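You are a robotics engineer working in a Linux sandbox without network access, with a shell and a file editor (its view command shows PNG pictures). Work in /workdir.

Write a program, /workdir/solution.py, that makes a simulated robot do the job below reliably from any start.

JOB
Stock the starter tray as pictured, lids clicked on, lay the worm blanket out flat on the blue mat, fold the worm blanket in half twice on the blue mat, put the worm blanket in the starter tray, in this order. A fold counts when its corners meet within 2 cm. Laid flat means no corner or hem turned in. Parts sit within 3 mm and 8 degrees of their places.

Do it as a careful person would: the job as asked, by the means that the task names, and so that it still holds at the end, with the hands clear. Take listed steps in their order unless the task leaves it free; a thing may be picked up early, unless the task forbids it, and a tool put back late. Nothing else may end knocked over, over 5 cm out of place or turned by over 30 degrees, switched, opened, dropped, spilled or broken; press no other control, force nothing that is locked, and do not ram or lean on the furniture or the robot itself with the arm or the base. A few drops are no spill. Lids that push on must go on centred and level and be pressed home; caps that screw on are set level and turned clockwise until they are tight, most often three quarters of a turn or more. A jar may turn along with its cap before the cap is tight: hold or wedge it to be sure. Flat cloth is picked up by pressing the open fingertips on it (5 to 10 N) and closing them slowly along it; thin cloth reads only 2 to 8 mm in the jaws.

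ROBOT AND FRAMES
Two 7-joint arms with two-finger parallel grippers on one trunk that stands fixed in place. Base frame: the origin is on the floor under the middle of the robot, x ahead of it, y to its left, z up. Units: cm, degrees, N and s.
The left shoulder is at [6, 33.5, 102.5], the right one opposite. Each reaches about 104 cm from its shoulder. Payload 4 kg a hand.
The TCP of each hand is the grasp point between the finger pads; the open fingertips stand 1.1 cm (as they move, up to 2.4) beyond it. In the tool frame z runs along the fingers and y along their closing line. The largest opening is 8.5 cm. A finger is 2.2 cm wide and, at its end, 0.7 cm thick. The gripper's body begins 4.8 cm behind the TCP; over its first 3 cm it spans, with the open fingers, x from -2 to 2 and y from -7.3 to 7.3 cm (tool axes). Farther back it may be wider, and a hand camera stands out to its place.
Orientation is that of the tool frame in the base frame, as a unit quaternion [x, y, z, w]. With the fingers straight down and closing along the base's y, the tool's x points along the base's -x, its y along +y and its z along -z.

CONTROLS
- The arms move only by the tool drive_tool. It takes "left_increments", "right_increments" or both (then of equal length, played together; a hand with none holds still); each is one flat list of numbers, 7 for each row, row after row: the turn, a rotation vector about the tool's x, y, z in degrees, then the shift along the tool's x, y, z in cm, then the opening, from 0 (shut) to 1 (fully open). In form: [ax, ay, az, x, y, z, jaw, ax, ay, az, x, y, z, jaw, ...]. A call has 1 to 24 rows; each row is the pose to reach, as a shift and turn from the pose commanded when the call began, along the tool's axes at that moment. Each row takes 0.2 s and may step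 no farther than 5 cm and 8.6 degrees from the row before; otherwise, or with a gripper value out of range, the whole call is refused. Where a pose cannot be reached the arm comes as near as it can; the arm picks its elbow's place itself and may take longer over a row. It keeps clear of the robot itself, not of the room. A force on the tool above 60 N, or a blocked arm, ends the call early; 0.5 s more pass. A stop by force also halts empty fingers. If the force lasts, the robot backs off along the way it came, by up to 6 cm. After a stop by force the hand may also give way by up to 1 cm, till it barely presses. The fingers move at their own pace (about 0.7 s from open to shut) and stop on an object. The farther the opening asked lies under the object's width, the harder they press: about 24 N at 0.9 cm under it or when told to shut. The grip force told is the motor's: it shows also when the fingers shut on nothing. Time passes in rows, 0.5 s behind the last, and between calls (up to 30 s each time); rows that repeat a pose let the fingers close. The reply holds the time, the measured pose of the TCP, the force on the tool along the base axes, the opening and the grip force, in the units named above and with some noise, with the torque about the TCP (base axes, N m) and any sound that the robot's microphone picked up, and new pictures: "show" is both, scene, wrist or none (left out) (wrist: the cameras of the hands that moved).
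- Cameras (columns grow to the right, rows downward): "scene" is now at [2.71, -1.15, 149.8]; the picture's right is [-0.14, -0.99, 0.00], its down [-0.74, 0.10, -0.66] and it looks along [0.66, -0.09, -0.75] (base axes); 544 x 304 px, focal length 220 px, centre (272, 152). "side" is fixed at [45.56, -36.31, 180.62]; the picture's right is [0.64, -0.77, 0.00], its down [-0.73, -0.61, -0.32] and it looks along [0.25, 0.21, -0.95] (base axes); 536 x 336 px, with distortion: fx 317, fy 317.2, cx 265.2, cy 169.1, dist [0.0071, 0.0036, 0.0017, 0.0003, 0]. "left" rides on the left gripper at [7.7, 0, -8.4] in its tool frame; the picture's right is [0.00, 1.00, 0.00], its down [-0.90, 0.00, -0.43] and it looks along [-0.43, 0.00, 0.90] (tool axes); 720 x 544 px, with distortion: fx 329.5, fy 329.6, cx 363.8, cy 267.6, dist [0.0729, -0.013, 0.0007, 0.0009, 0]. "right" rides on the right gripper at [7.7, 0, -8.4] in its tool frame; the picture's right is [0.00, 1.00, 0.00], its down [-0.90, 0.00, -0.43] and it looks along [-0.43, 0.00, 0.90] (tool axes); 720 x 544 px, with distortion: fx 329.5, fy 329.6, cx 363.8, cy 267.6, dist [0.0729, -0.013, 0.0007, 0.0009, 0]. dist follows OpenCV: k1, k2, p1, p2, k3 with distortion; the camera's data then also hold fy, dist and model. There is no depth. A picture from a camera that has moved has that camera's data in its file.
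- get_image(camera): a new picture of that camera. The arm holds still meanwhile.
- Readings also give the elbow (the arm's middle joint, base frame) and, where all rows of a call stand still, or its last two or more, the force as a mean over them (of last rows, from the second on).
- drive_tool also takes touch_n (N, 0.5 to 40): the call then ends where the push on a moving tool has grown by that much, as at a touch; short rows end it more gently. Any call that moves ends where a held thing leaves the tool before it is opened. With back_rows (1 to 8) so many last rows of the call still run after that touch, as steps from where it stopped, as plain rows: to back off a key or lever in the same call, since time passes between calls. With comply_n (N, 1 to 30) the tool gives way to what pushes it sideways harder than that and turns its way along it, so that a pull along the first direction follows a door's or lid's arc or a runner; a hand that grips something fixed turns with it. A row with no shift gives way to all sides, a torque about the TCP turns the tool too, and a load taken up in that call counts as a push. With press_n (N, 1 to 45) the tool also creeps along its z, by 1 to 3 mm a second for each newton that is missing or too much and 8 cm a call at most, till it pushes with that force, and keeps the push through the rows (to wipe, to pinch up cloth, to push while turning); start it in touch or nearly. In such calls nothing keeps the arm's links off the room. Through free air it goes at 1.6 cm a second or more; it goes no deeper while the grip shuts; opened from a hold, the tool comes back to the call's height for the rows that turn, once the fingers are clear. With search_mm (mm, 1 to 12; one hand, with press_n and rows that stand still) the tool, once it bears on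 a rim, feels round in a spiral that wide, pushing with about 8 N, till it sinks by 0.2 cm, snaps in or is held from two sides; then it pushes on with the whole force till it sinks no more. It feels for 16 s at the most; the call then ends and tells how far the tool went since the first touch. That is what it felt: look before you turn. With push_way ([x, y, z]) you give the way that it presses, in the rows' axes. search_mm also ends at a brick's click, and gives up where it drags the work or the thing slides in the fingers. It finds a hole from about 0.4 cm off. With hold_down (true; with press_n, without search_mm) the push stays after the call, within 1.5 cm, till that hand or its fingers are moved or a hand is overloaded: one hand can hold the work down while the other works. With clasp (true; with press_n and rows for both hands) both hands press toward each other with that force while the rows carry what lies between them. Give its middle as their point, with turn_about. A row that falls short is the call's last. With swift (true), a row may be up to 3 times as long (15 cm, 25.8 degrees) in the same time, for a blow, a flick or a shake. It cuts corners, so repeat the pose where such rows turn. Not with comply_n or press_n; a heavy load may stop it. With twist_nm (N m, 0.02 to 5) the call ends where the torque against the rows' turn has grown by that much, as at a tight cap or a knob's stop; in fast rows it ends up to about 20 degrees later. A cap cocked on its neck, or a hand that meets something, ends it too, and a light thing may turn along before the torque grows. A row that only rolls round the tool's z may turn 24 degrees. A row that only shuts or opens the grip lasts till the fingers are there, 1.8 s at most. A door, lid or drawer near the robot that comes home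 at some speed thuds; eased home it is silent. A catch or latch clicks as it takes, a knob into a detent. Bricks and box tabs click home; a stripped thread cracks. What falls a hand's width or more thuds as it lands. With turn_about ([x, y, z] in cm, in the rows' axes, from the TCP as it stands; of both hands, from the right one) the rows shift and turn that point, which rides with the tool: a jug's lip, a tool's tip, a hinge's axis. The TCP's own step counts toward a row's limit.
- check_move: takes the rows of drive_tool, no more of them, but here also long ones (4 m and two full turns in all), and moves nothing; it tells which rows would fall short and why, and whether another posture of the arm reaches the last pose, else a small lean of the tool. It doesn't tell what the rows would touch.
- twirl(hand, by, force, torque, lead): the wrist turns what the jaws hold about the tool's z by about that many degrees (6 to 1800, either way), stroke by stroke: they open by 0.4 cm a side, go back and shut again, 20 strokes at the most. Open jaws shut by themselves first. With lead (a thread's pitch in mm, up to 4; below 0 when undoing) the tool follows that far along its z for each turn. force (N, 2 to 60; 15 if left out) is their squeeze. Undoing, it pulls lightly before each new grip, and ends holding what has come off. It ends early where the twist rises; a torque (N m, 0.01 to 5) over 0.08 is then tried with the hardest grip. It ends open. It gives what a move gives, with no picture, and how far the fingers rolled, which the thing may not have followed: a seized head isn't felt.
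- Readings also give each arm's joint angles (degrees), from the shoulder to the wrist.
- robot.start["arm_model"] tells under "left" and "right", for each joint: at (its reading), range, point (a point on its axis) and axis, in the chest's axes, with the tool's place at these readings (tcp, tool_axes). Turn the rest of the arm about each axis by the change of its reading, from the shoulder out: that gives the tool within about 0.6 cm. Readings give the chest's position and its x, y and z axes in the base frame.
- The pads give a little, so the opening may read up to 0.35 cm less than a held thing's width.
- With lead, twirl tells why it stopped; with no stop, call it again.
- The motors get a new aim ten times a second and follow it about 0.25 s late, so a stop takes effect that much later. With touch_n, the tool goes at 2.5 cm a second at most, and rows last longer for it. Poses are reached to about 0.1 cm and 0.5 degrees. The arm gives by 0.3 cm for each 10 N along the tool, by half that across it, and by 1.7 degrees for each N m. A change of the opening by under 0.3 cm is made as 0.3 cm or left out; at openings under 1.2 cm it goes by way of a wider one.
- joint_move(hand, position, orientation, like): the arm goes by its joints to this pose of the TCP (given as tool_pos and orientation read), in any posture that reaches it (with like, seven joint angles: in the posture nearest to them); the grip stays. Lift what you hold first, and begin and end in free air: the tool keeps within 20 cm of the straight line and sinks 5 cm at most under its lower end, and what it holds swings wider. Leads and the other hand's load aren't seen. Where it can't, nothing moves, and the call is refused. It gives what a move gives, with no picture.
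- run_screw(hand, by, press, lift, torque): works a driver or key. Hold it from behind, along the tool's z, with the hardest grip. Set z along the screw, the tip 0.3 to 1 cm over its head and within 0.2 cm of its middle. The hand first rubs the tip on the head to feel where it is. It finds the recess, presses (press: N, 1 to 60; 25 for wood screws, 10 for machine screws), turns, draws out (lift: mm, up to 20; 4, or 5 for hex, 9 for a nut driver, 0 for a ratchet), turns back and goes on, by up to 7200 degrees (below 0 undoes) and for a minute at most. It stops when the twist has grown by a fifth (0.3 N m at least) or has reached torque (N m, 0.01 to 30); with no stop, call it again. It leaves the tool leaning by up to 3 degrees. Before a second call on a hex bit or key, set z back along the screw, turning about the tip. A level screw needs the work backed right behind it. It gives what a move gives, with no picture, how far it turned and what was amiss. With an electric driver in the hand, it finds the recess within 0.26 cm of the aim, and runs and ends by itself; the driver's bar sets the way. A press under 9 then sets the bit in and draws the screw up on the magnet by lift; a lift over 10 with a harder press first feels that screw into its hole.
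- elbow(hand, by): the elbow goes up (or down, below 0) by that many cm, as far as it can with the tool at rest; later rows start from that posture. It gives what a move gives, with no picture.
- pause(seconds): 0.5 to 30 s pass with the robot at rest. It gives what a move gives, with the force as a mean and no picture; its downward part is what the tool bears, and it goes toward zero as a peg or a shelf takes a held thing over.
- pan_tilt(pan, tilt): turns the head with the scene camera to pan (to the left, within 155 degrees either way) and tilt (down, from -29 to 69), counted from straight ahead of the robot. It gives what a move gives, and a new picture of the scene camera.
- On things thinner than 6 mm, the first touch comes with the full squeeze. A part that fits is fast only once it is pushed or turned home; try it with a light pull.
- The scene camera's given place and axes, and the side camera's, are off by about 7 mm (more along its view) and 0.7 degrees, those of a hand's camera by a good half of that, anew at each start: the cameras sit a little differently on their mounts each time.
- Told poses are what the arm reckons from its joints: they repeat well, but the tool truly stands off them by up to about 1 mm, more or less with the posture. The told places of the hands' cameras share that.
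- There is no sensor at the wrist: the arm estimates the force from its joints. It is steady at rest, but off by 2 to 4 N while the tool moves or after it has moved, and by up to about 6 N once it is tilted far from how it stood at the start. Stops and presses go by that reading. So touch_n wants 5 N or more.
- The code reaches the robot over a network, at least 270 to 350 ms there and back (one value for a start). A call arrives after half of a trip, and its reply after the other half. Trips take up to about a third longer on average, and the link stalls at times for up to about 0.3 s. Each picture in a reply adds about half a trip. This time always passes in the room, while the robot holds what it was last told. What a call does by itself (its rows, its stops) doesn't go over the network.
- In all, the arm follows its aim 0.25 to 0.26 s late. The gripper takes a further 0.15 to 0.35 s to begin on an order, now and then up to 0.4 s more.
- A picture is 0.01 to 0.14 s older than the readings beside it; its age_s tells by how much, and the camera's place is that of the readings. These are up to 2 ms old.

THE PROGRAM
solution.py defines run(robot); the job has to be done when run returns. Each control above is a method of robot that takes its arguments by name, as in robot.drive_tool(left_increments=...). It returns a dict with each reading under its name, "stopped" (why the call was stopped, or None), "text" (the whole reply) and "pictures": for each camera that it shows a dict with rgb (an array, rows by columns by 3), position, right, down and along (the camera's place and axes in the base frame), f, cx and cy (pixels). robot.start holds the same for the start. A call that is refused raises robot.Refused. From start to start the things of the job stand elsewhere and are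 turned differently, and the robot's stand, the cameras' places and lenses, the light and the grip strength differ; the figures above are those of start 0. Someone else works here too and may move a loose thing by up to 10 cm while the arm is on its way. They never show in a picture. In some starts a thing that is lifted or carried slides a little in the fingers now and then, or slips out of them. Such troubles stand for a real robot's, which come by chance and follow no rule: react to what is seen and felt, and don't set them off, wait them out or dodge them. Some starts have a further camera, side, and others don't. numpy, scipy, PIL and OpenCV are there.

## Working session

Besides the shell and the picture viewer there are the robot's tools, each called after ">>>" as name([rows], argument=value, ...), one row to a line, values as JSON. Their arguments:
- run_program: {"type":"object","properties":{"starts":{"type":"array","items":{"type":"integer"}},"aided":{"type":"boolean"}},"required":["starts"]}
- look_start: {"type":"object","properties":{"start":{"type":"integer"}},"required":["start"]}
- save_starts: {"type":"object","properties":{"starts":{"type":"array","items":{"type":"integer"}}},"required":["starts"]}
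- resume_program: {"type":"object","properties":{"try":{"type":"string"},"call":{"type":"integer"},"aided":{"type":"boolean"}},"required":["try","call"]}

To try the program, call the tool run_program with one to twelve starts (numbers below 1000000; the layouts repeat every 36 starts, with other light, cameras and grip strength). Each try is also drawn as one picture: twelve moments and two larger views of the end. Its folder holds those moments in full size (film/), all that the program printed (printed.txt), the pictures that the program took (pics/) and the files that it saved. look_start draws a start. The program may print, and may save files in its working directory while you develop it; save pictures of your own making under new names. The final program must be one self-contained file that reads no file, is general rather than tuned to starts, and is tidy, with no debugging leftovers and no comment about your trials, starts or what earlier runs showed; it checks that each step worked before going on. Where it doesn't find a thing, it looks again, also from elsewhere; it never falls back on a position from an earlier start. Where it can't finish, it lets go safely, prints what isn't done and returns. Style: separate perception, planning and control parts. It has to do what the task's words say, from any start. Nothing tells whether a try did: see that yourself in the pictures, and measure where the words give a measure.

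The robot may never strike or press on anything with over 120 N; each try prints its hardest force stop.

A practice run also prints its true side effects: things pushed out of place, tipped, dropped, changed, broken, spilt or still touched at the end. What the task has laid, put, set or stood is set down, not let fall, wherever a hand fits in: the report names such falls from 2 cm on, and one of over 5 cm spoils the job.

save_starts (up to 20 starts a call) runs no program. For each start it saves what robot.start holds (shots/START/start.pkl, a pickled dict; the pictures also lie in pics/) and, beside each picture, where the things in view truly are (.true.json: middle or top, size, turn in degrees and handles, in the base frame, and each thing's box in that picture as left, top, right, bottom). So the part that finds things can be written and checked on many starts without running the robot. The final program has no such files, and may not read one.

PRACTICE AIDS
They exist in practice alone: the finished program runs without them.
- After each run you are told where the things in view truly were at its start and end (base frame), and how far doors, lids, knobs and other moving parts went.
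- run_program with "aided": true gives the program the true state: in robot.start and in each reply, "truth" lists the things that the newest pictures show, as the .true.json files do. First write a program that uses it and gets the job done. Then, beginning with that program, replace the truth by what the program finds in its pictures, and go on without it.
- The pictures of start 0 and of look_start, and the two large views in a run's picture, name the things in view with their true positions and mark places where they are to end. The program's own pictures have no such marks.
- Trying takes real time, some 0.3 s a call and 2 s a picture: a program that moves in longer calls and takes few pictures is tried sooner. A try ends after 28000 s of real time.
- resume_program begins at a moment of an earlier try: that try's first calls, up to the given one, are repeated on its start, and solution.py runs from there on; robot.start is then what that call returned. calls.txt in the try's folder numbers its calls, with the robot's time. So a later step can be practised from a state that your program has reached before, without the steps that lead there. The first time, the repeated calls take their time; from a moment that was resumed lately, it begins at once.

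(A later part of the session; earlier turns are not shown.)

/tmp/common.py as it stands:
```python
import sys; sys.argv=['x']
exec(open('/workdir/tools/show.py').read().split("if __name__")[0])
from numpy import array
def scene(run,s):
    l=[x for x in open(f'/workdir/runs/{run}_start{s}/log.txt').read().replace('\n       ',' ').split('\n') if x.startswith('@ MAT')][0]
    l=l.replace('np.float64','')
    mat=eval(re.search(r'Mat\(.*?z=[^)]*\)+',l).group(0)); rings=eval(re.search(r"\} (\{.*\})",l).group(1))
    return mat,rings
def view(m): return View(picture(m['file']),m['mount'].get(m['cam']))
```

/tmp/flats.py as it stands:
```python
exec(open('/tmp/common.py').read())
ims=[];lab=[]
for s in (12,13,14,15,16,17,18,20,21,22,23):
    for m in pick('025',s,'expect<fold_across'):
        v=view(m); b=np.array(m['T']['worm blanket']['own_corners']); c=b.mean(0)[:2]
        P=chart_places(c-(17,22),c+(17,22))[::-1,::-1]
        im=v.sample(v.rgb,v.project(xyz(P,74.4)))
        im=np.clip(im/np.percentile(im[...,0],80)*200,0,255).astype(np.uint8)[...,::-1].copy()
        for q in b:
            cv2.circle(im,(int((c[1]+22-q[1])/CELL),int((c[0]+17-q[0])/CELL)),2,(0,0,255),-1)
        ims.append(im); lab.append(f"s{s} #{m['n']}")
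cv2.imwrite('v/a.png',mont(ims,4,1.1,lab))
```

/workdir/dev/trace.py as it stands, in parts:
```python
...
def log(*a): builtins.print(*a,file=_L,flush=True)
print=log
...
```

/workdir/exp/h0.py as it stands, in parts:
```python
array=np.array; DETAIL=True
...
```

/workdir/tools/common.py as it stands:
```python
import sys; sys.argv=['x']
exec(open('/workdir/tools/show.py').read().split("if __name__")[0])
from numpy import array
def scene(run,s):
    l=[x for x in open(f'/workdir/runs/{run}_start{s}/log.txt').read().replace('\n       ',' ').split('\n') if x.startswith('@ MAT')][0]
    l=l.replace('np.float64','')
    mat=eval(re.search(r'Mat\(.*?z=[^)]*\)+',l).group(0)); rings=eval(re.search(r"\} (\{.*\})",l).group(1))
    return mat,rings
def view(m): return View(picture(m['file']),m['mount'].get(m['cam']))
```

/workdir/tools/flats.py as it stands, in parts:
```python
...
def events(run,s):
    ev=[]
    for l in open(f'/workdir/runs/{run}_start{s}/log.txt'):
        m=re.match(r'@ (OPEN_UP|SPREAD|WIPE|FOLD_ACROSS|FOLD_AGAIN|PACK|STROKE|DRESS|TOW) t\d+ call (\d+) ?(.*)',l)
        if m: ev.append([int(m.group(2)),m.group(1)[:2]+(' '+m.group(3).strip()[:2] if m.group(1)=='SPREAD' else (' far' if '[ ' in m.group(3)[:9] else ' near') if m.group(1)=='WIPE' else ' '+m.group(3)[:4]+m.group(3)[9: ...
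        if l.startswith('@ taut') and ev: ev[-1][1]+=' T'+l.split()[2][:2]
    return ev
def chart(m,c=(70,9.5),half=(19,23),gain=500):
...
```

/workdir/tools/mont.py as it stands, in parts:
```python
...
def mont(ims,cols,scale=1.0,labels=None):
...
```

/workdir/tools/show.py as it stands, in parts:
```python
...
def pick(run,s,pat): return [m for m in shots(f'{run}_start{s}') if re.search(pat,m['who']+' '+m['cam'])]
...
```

View /workdir/v/a.png

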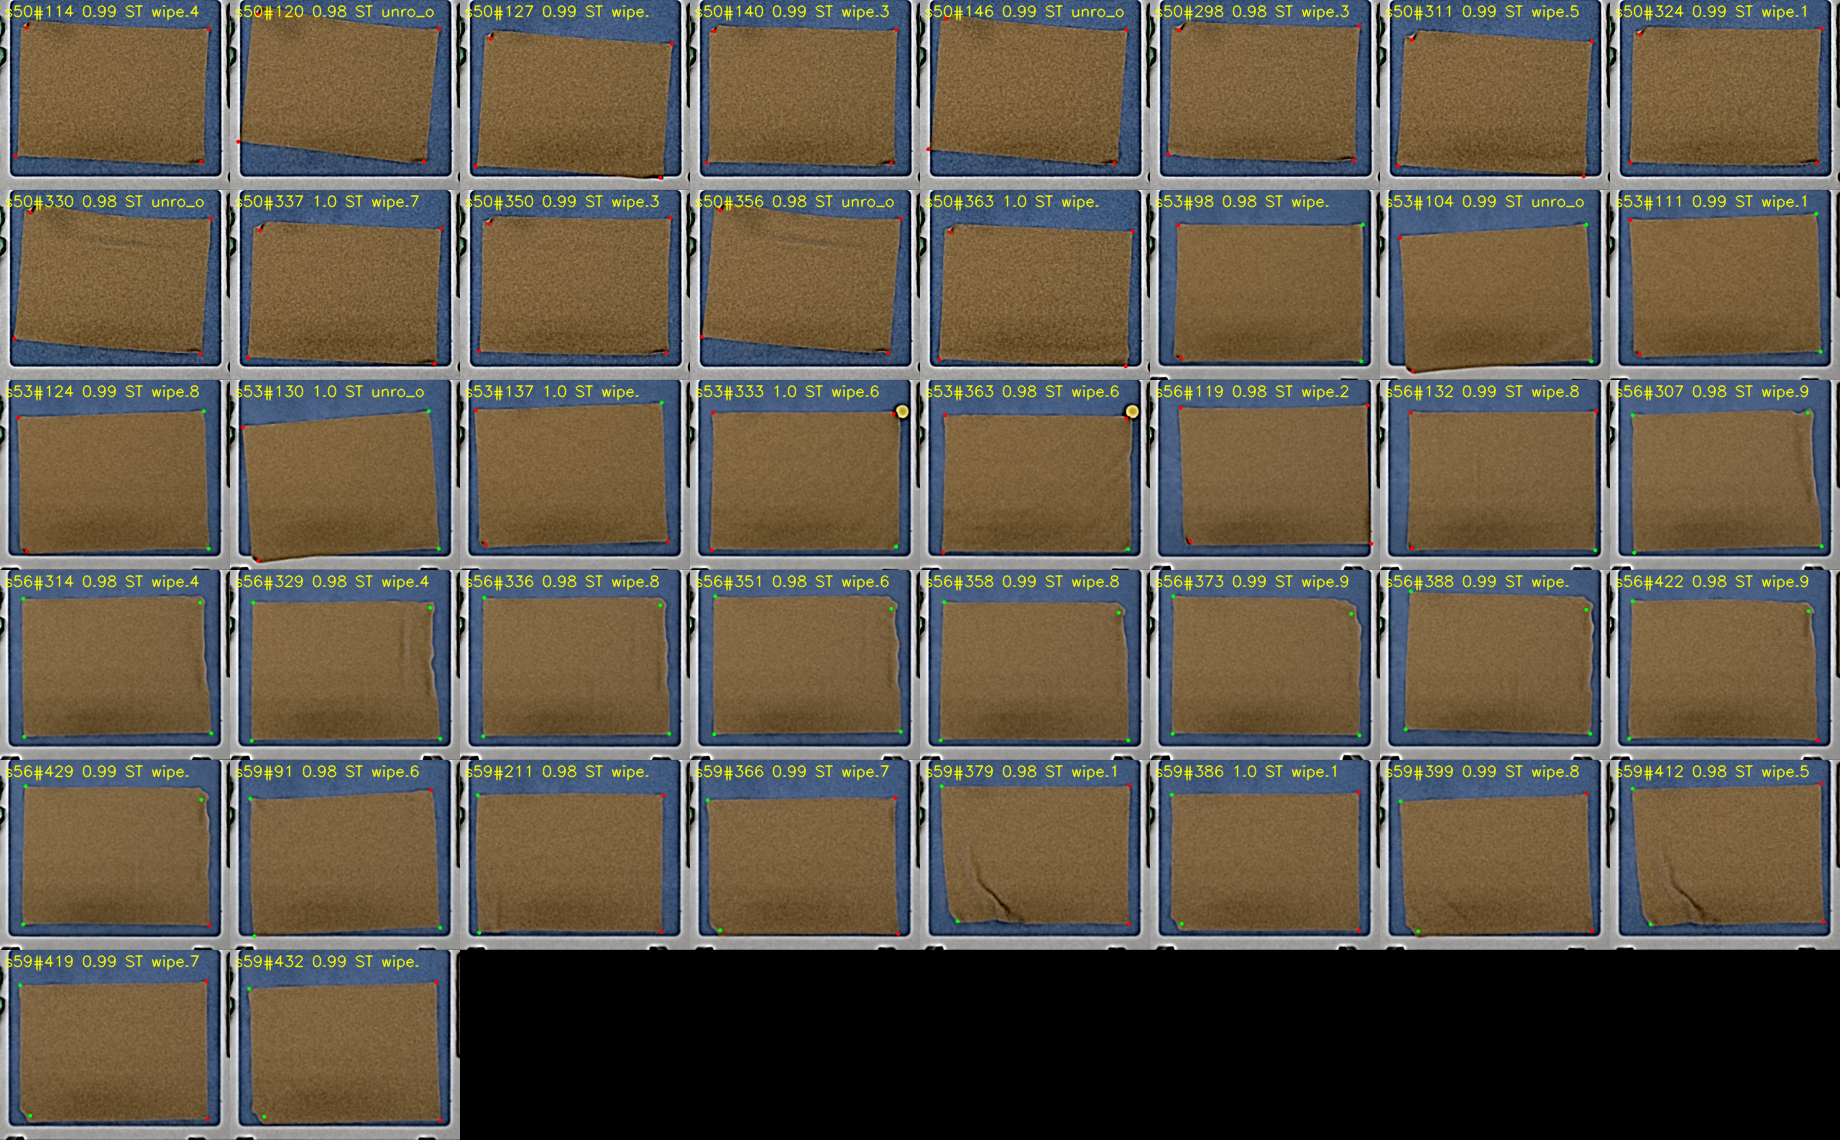

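```bash
cd /workdir; cat exp/v30.py | head -30; cat > tools/damage.py <<'E'
# per true corner: pinches made near it, and its state in the flat pictures that follow
import sys,re,numpy as np
for run,ss in (('030',range(36,48)),('031',range(48,60))):
  for s in ss:
    H={k:[] for k in range(4)}; P={}; toes={}; flat=[]; last=None
    def flush():
        global flat
        if flat:
            F=np.array(flat)
            for k in range(4): H[k].append('<z%.1f d%.1f/%.1f n%d>'%(np.median(F[:,1,k]),np.median(F[:,0,k]),F[:,0,k].min(),len(F)))
        flat=[]
    for l in open(f'/workdir/runs/{run}_start{s}/log.txt'):
        if l.startswith('@ aim'):
            P={m[0]:m for m in re.findall(r'([lr]) (\w+) \[[^]]*\] in -?\d+ d(-?[\d.]+) yaw',l)}
        if l.startswith('@ held'):
            toes={h:(np.array(p.split(),float),w) for h,p,w in re.findall(r'([lr])\[([^]]*)\] w([\d.]+)',l)}
        if l.startswith('TRUE pinched') and '[[' in l:
            c=np.array(eval(re.search(r'\[\[.*?\]\]',l).group(0)))
            for h,m in P.items():
                d=np.linalg.norm(c-toes[h][0],axis=1)
                for k in range(4):
                    if d[k]<5 and m[1] in('tip','middle'): flush(); H[k].append(f"{m[1][0]}{m[2]}:r{d[k]:.1f}w{toes[h][1][1:]}")
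        if l.startswith('TRUE survey') and '[[' in l:
            last=np.array(eval(re.search(r'\[\[.*?\]\]',l).group(0))); op=float(re.search(r'open ([\d.]+)',l).group(1))
        if l.startswith('@ SEEN') and ' true ' in l and op>=0.97:
            d=np.array(eval(re.search(r' true (\[.*?\])',l).group(1))); m=last.mean(0)
            order=[int(np.argmax((last-m)[:,:2]@e)) for e in((1,1),(-1,1),(-1,-1),(1,-1))]
            D=np.zeros(4); D[order]=d; flat.append([D,last[:,2]-74.3])
    flush()
    for k in range(4):
        if any('<' in x for x in H[k]): print(s,k,' '.join(H[k]))
E
python tools/damage.py | cut -c1-230
```

```text
import random
def main(robot):
    rng=random.Random(int(100*robot.start["left_tool_pos"][0])+30); G=globals()
    stock=Stocker.stock
    def tolerant(s):
        try: stock(s)
        except Trouble as e: log('@ STOCK GAVE UP',e,s.filled)
    Stocker.stock=tolerant
    def vary(cls,name,**choices):
        def before(s,*a):
            for k,v in choices.items(): G[k]=rng.choice(v)
            log('@ VAR',{k:G[k] for k in choices})
        watch(cls,name,before=before)
    vary(Folder,'spread',TRAIL=[1.0,0.0],WIPE_DEPTH=[1.35,2.2])
    vary(Folder,'smooth',UNROLL_DEPTH=[1.4,-0.4])
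    vary(Folder,'pack',PACK_INSET=[0.7,1.1])
    t=Trace(robot); _run(t); note(t.arms,'END')
    while t.folder.done==4 and 'mock' not in __import__('os').getcwd():
        t.folder.done=t.folder.openings=t.folder.body=0; t.folder.work(); log('done'); note(t.arms,'END')
36 0 t-0.2:r4.4w.25 <z0.0 d0.3/0.3 n3> m0:r3.3w.59 t2.8:r1.0w.76 t3.2:r4.6w.64
36 1 t2.8:r3.1w.2 t2.8:r2.9w.2 t-0.2:r0.2w.17 t-0.2:r1.3w.17 <z0.1 d0.3/0.2 n3> m0:r3.1w.59 t2.8:r1.5w.76
36 2 t1.9:r1.4w.17 t1.9:r1.2w.28 <z0.6 d0.2/0.2 n3> m0:r3.9w.59 t2.8:r1.9w.76
36 3 t2.8:r2.0w.25 t2.8:r2.1w.25 t2.8:r1.5w.28 t1.9:r1.5w.2 <z0.4 d0.3/0.2 n3> m0:r4.4w.59 t2.8:r3.4w.76
37 0 <z1.4 d1.1/1.0 n4> m0:r2.9w.75 t3.2:r4.5w.31
37 1 t2.8:r2.5w.2 t-0.2:r1.2w.2 <z0.0 d0.4/0.3 n4> m0:r2.2w.75
37 2 t1.9:r1.2w.24 t1.9:r0.9w.27 <z0.1 d0.2/0.2 n4> m0:r3.7w.75 t3.2:r4.4w.37
37 3 t2.8:r1.1w.65 t2.8:r2.2w.31 t2.8:r2.9w.31 t1.9:r2.1w.24 <z0.2 d0.3/0.2 n4> m0:r3.1w.75
38 0 t2.8:r4.3w.36 t2.8:r2.5w.33 t-0.2:r1.8w.36 <z1.3 d1.9/1.7 n2> m0:r3.9w.69
38 1 t2.8:r1.0w.24 t2.8:r2.6w.96 t2.8:r2.2w.21 t2.8:r3.1w.21 t-0.2:r1.5w.21 <z1.5 d0.8/0.8 n2> m0:r2.7w.69
38 2 t1.9:r0.9w.27 <z0.0 d1.0/0.9 n2> m0:r2.9w.69
38 3 t3.2:r2.1w.45 t2.8:r2.0w.45 t2.8:r3.7w.36 t2.8:r4.0w.33 t2.8:r4.0w.36 t2.8:r3.0w.33 <z0.1 d1.1/1.0 n2> m0:r3.4w.69
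39 0 t-0.2:r1.8w.2 <z0.5 d0.2/0.2 n7> <z0.5 d0.4/0.4 n2> m0:r4.8w.79 t2.8:r2.2w.29 t3.2:r2.2w.89
39 1 t2.8:r3.2w.23 t2.8:r2.7w.2 t-0.2:r1.3w.16 <z0.0 d2.3/1.8 n7> <z0.0 d1.7/1.7 n2> t2.8:r2.1w.23 t2.8:r2.1w.2 t2.8:r4.2w.29 t1.9:r1.8w.2
39 2 t1.9:r1.2w.16 <z0.3 d0.1/0.1 n7> t1.9:r1.3w.29 <z0.4 d0.2/0.1 n2> t2.8:r2.9w.29
39 3 t3.2:r2.7w.4 t2.8:r2.7w.2 t-0.2:r2.5w.13 <z1.3 d0.4/0.3 n7> t1.9:r2.0w.29 <z0.3 d0.1/0.1 n2> m0:r2.8w.79 t2.8:r3.2w.23
40 0 t-0.2:r3.7w.19 t3.2:r2.8w.27 t3.2:r1.7w.46 <z-0.2 d0.1/0.1 n5> t1.9:r2.0w.23 <z0.5 d0.2/0.1 n2> m0:r1.3w.34 t2.8:r3.3w.61
40 1 t2.8:r3.1w.19 t-0.2:r0.1w.23 t2.8:r2.9w.27 t2.8:r2.1w.23 t1.9:r2.3w.42 <z0.5 d0.3/0.3 n5> t3.2:r3.2w.53 <z1.6 d0.6/0.5 n2> m0:r0.6w.34
40 2 t2.8:r4.2w.53 t3.2:r2.9w.27 t1.9:r0.9w.19 t2.8:r2.8w.27 <z0.7 d0.3/0.2 n5> <z0.7 d0.5/0.5 n2>
40 3 t2.8:r1.3w.53 t-0.2:r1.4w.19 t1.9:r1.6w.42 t2.8:r2.1w.23 <z1.1 d1.6/1.2 n5> <z1.3 d1.6/1.6 n2>
41 0 t2.8:r1.9w.36 <z0.3 d0.9/0.5 n4> <z0.9 d0.1/0.1 n2>
41 1 t2.8:r1.2w.96 t-0.2:r1.1w.17 <z0.1 d0.2/0.1 n4> <z0.0 d0.2/0.1 n2> m0:r4.3w.26
41 2 t1.9:r1.4w.2 <z0.3 d0.4/0.3 n4> t1.9:r1.2w.23 <z0.7 d0.8/0.8 n2> t3.2:r2.7w.36
41 3 t3.2:r2.8w.33 <z0.0 d0.3/0.2 n4> t1.9:r0.1w.17 <z0.0 d0.5/0.5 n2> m0:r3.6w.26 t3.2:r4.1w.36
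42 0 t-0.2:r2.7w.14 <z1.0 d0.2/0.1 n4> m0:r3.1w.43 m0:r4.9w.65
42 1 t2.8:r2.8w.22 t-0.2:r1.0w.22 <z0.0 d0.3/0.1 n4> m0:r2.2w.43 t3.2:r3.8w.79 m0:r4.9w.65
42 2 t1.9:r2.6w.22 <z0.2 d0.5/0.4 n4> m0:r3.0w.43 t3.2:r4.6w.79 t3.2:r1.6w.36 m0:r4.7w.4
42 3 t2.8:r2.2w.29 t2.8:r1.2w.32 <z0.7 d0.3/0.2 n4> m0:r4.0w.43 t3.2:r4.2w.79 m0:r4.6w.4
43 0 <z0.3 d0.3/0.3 n2> m0:r3.3w.24
43 1 t2.8:r2.8w.2 <z0.0 d0.2/0.2 n2> m0:r3.8w.24 t2.8:r2.7w.32 m0:r4.9w.32
43 2 t2.8:r4.1w.32 t1.9:r1.4w.2 <z0.3 d0.3/0.3 n2> m0:r2.2w.24 t2.8:r3.3w.29 t2.8:r3.3w.24
43 3 t2.8:r1.9w.32 t2.8:r2.3w.2 t2.8:r2.2w.79 <z0.0 d0.2/0.1 n2> m0:r2.9w.24 t2.8:r1.3w.29 t2.8:r3.2w.24
44 0 t-0.2:r2.4w.12 <z0.5 d0.3/0.2 n6> m0:r4.0w.65 t2.8:r3.3w.29 t2.8:r3.5w.29 t2.8:r2.5w.31 <z0.3 d0.3/0.2 n4>
44 1 t2.8:r1.9w.19 t-0.2:r1.6w.19 <z0.9 d0.8/0.2 n6> m0:r3.6w.65 t1.9:r0.9w.19 <z0.6 d0.6/0.4 n4>
44 2 t1.9:r1.3w.19 <z0.5 d0.2/0.0 n6> m0:r2.6w.65 t2.8:r3.3w.29 t2.8:r2.8w.31 t2.8:r2.9w.41 <z0.4 d0.3/0.3 n4>
44 3 t2.8:r2.7w.24 t2.8:r2.1w.29 <z0.2 d0.2/0.1 n6> m0:r3.0w.65 t2.8:r2.6w.65 <z0.7 d0.2/0.1 n4>
45 0 t1.9:r1.2w.16 <z0.2 d0.3/0.2 n3> m0:r2.8w.92 <z0.2 d0.2/0.1 n8> t-0.2:r1.3w.8 <z0.2 d0.2/0.1 n5> t3.2:r1.4w.52 t2.8:r3.1w.8 <z0.0 d0.3/0.3 n1> t-0.2:r1.1w.2 <z0.5 d0.4/0.1 n4>
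45 1 t2.8:r2.3w.24 t-0.2:r0.4w.2 <z0.0 d0.4/0.4 n3> m0:r3.6w.92 <z1.1 d0.5/0.3 n8> t-0.2:r1.8w.12 <z0.6 d0.3/0.3 n5> t3.2:r0.8w.52 t2.8:r1.6w.8 <z0.9 d0.2/0.2 n1> t-0.2:r1.7w.12 <z0.7 d0.2/0.1 n4>
45 2 <z0.0 d0.4/0.4 n3> m0:r4.5w.92 t2.8:r2.8w.32 t2.8:r2.7w.32 <z0.5 d0.2/0.1 n8> <z0.5 d0.2/0.1 n5> t3.2:r3.2w.52 t2.8:r2.8w.32 t-0.2:r1.8w.28 <z1.6 d0.7/0.7 n1> <z0.2 d0.2/0.1 n4>
45 3 t3.2:r2.8w.28 <z0.0 d0.3/0.2 n3> m0:r3.2w.92 t1.9:r0.1w.2 <z0.0 d2.5/1.7 n8> <z0.0 d1.7/1.4 n5> t3.2:r2.8w.52 t1.9:r0.6w.16 <z0.0 d2.9/2.9 n1> <z0.0 d0.3/0.2 n4>
46 0 t1.9:r1.1w.2 <z0.1 d0.5/0.5 n4> m0:r2.2w.64 t3.2:r4.1w.95
46 1 t2.8:r1.1w.31 t2.8:r3.0w.2 t2.8:r1.7w.25 t2.8:r1.9w.25 t2.8:r3.0w.25 <z0.3 d0.3/0.2 n4> m0:r2.8w.64 t3.2:r3.1w.95
46 2 t3.2:r4.9w.39 t-0.2:r2.5w.2 <z0.1 d0.6/0.5 n4> m0:r2.5w.64 t3.2:r2.0w.95
46 3 t3.2:r2.1w.39 t2.8:r2.6w.2 t2.8:r2.8w.25 t2.8:r3.1w.25 t-0.2:r1.2w.2 <z0.1 d0.2/0.1 n4> m0:r1.9w.64 t2.8:r1.2w.45
47 0 t1.9:r1.5w.12 t1.9:r1.2w.25 <z0.0 d0.3/0.1 n7> t2.8:r2.9w.28 t2.8:r4.4w.31 t2.8:r2.5w.47 t2.8:r2.6w.28
47 1 t2.8:r4.1w.31 t2.8:r2.5w.25 t-0.2:r1.7w.15 t1.9:r2.2w.25 <z0.7 d0.7/0.5 n7> t2.8:r2.2w.4 t2.8:r2.9w.47 t2.8:r1.2w.47 t3.2:r1.2w.25
47 2 t3.2:r4.1w.31 <z0.0 d0.7/0.6 n7> t-0.2:r2.5w.12 t2.8:r3.4w.4 t2.8:r3.1w.47 t2.8:r3.1w.47 t3.2:r4.1w.25
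47 3 t3.2:r3.2w.31 t2.8:r3.0w.19 <z1.8 d2.8/2.3 n7> t2.8:r2.9w.19 t2.8:r2.6w.28 t2.8:r2.8w.31
48 0 <z0.0 d1.0/0.6 n3> t-0.2:r1.4w.2 <z0.0 d0.4/0.3 n2> <z0.0 d0.5/0.3 n4> m0:r4.7w.29
48 1 t2.8:r3.6w.2 <z0.3 d0.2/0.1 n3> t-0.2:r0.9w.2 <z0.2 d0.1/0.1 n2> t2.8:r2.8w.32 <z0.0 d0.2/0.1 n4> m0:r2.6w.29
48 2 t1.9:r2.7w.24 <z0.3 d0.3/0.2 n3> <z0.4 d0.2/0.1 n2> t1.9:r1.6w.24 <z0.5 d0.3/0.2 n4> m0:r3.0w.29
48 3 t2.8:r2.8w.32 t2.8:r2.6w.92 <z0.3 d0.2/0.1 n3> <z0.0 d0.5/0.4 n2> <z0.0 d0.8/0.7 n4> m0:r3.7w.29
49 0 t2.8:r3.3w.25 t2.8:r1.3w.15 <z0.3 d0.4/0.4 n1> t2.8:r2.5w.19
49 1 t2.8:r4.0w.25 t2.8:r4.4w.25 t1.9:r2.4w.25 <z0.0 d0.1/0.1 n1> m0:r4.7w.19 t2.8:r2.9w.15 t2.8:r2.9w.12
49 2 t2.8:r1.4w.25 <z0.0 d0.2/0.2 n1> t1.9:r1.3w.19 t1.9:r2.8w.25 t1.9:r2.3w.25 t2.8:r1.5w.12
49 3 t2.8:r1.4w.31 t2.8:r2.2w.25 <z0.0 d0.1/0.1 n1> t2.8:r2.7w.19 t2.8:r2.2w.31 t3.2:r3.0w.28 t3.2:r2.3w.31 t3.2:r2.1w.37
50 0 <z0.6 d0.5/0.5 n6> t-0.2:r0.8w.23 <z0.4 d0.3/0.1 n9> t2.8:r2.7w.35 t2.8:r3.1w.31
50 1 t2.8:r1.8w.27 <z1.6 d0.8/0.6 n6> t2.8:r1.9w.31 t-0.2:r2.5w.2 <z1.4 d0.6/0.2 n9>
50 2 t3.2:r4.9w.27 t1.9:r2.1w.2 <z0.7 d0.5/0.2 n6> t1.9:r1.4w.2 <z0.4 d0.5/0.2 n9> t1.9:r2.5w.27 t3.2:r2.5w.27
50 3 t3.2:r1.5w.27 t2.8:r1.5w.82 t2.8:r2.9w.27 <z1.2 d1.6/1.0 n6> m0:r4.1w.23 t2.8:r1.3w.23 t-0.2:r3.7w.23 <z0.9 d1.9/1.6 n9> t1.9:r2.1w.23
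51 0 t2.8:r2.9w.29 t2.8:r3.1w.32 t2.8:r2.3w.43 t1.9:r1.0w.29 <z0.0 d0.3/0.3 n2>
51 1 t2.8:r3.3w.2 t2.8:r2.4w.24 t2.8:r2.3w.29 t2.8:r2.5w.29 t2.8:r2.0w.24 t2.8:r1.8w.24 <z0.0 d0.6/0.6 n2>
51 2 t2.8:r2.5w.2 t1.9:r3.1w.32 t2.8:r1.1w.32 t3.2:r2.9w.89 m0:r1.9w.2 <z1.6 d0.6/0.6 n2>
51 3 t3.2:r3.8w.29 m0:r4.9w.2 t2.8:r2.7w.2 t2.8:r1.5w.24 t2.8:r1.4w.29 t2.8:r2.8w.24 <z1.5 d0.9/0.9 n2>
52 0 t1.9:r1.3w.22 <z0.4 d0.2/0.1 n8> <z0.4 d0.1/0.1 n7> t1.9:r0.1w.14 <z0.0 d0.3/0.1 n5> t1.9:r0.8w.22 <z0.1 d0.3/0.2 n7> <z0.0 d0.2/0.2 n1>
52 1 t2.8:r3.0w.22 t2.8:r3.6w.25 <z0.0 d0.9/0.3 n8> <z0.0 d0.5/0.2 n7> t3.2:r3.0w.25 <z0.0 d0.4/0.2 n5> t1.9:r2.0w.25 <z0.0 d0.6/0.3 n7> <z0.0 d0.4/0.4 n1>
52 2 t2.8:r2.8w.43 <z0.0 d1.1/0.1 n8> t-0.2:r1.5w.25 <z0.0 d0.5/0.4 n7> <z0.0 d0.3/0.1 n5> <z0.0 d0.3/0.1 n7> t-0.2:r2.0w.14 <z0.1 d0.8/0.8 n1>
52 3 t2.8:r1.0w.43 t2.8:r3.0w.22 <z0.0 d0.1/0.0 n8> t-0.2:r1.6w.14 <z0.0 d2.6/1.5 n7> <z0.0 d3.0/2.3 n5> <z0.0 d2.3/2.0 n7> t-0.2:r0.9w.32 <z0.0 d3.4/3.4 n1>
53 0 t2.8:r2.9w.28 t-0.2:r2.5w.12 <z0.6 d0.2/0.1 n8> t2.8:r3.3w.31 t2.8:r1.5w.29 <z2.1 d1.3/1.3 n5>
53 1 t1.9:r0.8w.25 <z0.0 d0.4/0.2 n8> t2.8:r0.9w.37 t2.8:r2.2w.37 t1.9:r0.7w.28 <z0.4 d0.2/0.2 n5>
53 2 t3.2:r3.1w.25 <z0.1 d0.2/0.1 n8> t2.8:r2.8w.37 t2.8:r2.6w.37 t2.8:r3.3w.28 <z0.3 d0.3/0.1 n5>
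53 3 t3.2:r2.8w.28 <z1.1 d1.1/1.0 n8> m0:r4.9w.19 <z0.0 d0.7/0.6 n5>
54 0 t1.9:r1.3w.27 t3.2:r2.4w.27 t2.8:r3.3w.31 <z-0.2 d0.4/0.2 n4> <z0.0 d0.3/0.2 n2> m0:r4.5w.24 t2.8:r2.5w.41
54 1 t2.8:r1.5w.41 t2.8:r2.2w.27 t3.2:r1.8w.84 t1.9:r1.1w.2 <z0.2 d0.2/0.1 n4> <z0.2 d0.2/0.2 n2>
54 2 t2.8:r2.0w.37 <z0.5 d0.2/0.1 n4> t-0.2:r2.0w.2 <z0.4 d0.3/0.3 n2> t2.8:r0.0w.31
54 3 t3.2:r2.6w.27 t2.8:r0.5w.85 <z0.6 d5.1/4.9 n4> t1.9:r2.4w.27 <z2.2 d3.2/2.7 n2> m0:r2.5w.24
55 0 <z1.6 d0.8/0.7 n2> t2.8:r1.2w.32
55 1 t2.8:r2.8w.16 t2.8:r2.8w.12 <z0.4 d0.2/0.2 n2> t2.8:r2.8w.24 t2.8:r2.1w.36
55 2 t2.8:r4.8w.72 t1.9:r2.0w.2 t1.9:r1.4w.24 <z0.3 d0.2/0.1 n2>
55 3 t2.8:r2.3w.72 t2.8:r2.1w.24 t2.8:r2.6w.24 t3.2:r3.1w.24 t-0.2:r2.1w.16 <z0.5 d0.6/0.4 n2> m0:r4.6w.2 t2.8:r3.0w.32 t2.8:r2.9w.24
56 0 <z1.6 d1.1/0.8 n2> m0:r4.8w.24 <z0.0 d0.1/0.0 n8> t-0.2:r0.4w.24 <z0.5 d0.2/0.2 n2>
56 1 t2.8:r2.6w.69 <z0.3 d0.1/0.0 n2> t2.8:r2.8w.24 t2.8:r3.2w.24 <z0.0 d0.2/0.1 n8> t-0.2:r1.5w.21 <z0.0 d0.3/0.3 n2>
56 2 t1.9:r1.3w.21 <z0.5 d0.3/0.3 n2> t1.9:r1.1w.24 <z0.0 d0.2/0.2 n8> <z0.0 d0.2/0.1 n2>
56 3 t2.8:r1.7w.45 t2.8:r2.7w.24 t2.8:r3.5w.24 <z0.8 d0.2/0.2 n2> m0:r4.6w.24 t2.8:r2.8w.21 t2.8:r1.2w.27 <z0.0 d2.1/1.1 n8> <z0.0 d2.5/2.4 n2>
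57 0 t2.8:r3.6w.23 t1.9:r1.9w.23 <z1.6 d0.3/0.3 n1> t1.9:r1.9w.36 <z1.5 d0.4/0.3 n2>
57 1 t2.8:r2.8w.21 t2.8:r2.7w.27 t2.8:r2.6w.21 t2.8:r2.7w.27 <z0.2 d0.8/0.8 n1> m0:r3.6w.21 t-0.2:r3.3w.17 <z1.0 d1.0/0.6 n2>
57 2 <z0.2 d0.2/0.2 n1> <z0.2 d0.2/0.2 n2>
57 3 t3.2:r2.8w.84 t2.8:r3.8w.23 t2.8:r2.9w.48 t2.8:r2.0w.23 <z1.3 d0.3/0.3 n1> t2.8:r2.2w.17 <z0.9 d0.1/0.1 n2>
58 0 <z0.8 d0.2/0.0 n3> t2.8:r3.2w.27
58 1 t2.8:r2.7w.17 <z0.0 d0.2/0.2 n3> t2.8:r2.9w.14 t2.8:r2.2w.24 t2.8:r1.5w.51
58 2 t1.9:r3.2w.24 <z0.3 d0.5/0.3 n3> t2.8:r1.3w.24 t2.8:r3.1w.51 m0:r0.8w.31
58 3 t2.8:r2.1w.27 t2.8:r1.8w.31 <z0.7 d0.2/0.1 n3> m0:r4.5w.17 t2.8:r2.6w.44
59 0 t1.9:r1.3w.24 <z0.1 d0.6/0.6 n1> <z0.0 d0.3/0.3 n1> t2.8:r2.8w.24 t2.8:r2.8w.24 <z0.0 d0.2/0.1 n8>
59 1 t2.8:r2.5w.19 t2.8:r3.9w.19 <z0.5 d0.5/0.5 n1> t1.9:r2.4w.24 <z0.6 d0.2/0.2 n1> t1.9:r1.2w.17 <z0.4 d0.3/0.2 n8>
59 2 <z0.0 d0.3/0.3 n1> t2.8:r2.1w.24 t-0.2:r1.7w.17 <z0.5 d0.1/0.1 n1> t2.8:r1.2w.24 <z0.4 d0.1/0.1 n8> t-0.2:r0.5w.17
59 3 t2.8:r0.3w.55 t2.8:r2.8w.24 <z0.0 d0.4/0.4 n1> m0:r3.9w.19 t-0.2:r0.8w.17 <z0.0 d0.4/0.4 n1> <z0.0 d2.2/1.6 n8> t2.8:r2.0w.24
```

```bash
cd /workdir; cat > tools/zoom.py <<'E'
# zoom.py RUN:start:corner:first_call:count ... -> zoomed charts round one true corner, with the stroke that follows
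import sys; A=sys.argv[1:]
src=open('/workdir/tools/flats.py').read().split("if __name__")[0]; exec(src)
ims=[];lab=[]
for spec in A:
    run,s,k,c0,n=spec.split(':'); ev=events(run,s); k=int(k)
    S={int(m.group(1)):[(np.array(a.split(),float),np.array(b.split(),float)) for a,b in re.findall(r'[lr]\[([^]]*)\]by\[([^]]*)\]',m.group(0))] for m in re.finditer(r'@ STROKE t\d+ call (\d+) .*',open(f'/workdir/runs/{run}_start{s}/log.txt').read())}
    for m in [m for m in pick(run,s,'survey.*lay_flat') if m['n']>=int(c0)][:int(n)]:
        c=np.array(m['T']['worm blanket']['own_corners'][k][:2]); H=6
        im=cv2.resize(chart(m,c,(H,H),350),None,fx=1.5,fy=1.5,interpolation=cv2.INTER_CUBIC); px=lambda q:(int((c[1]+H-q[1])*15),int((c[0]+H-q[0])*15))
        for p,d in S.get(m['n'],[]): cv2.arrowedLine(im,px(p),px(p+d),(255,255,255),1)
        ims.append(im); lab.append(f"{s}#{m['n']} "+([e[1] for e in ev if e[0]<m['n']] or [''])[-1][3:9])
cv2.imwrite('v/a.png',mont(ims,10,1.0,lab))
E
python tools/zoom.py 031:52:3:217:10 031:52:3:321:10 031:59:3:346:10 031:56:3:300:10 030:45:3:380:10 030:39:1:150:10
```

```text
(no output)
```

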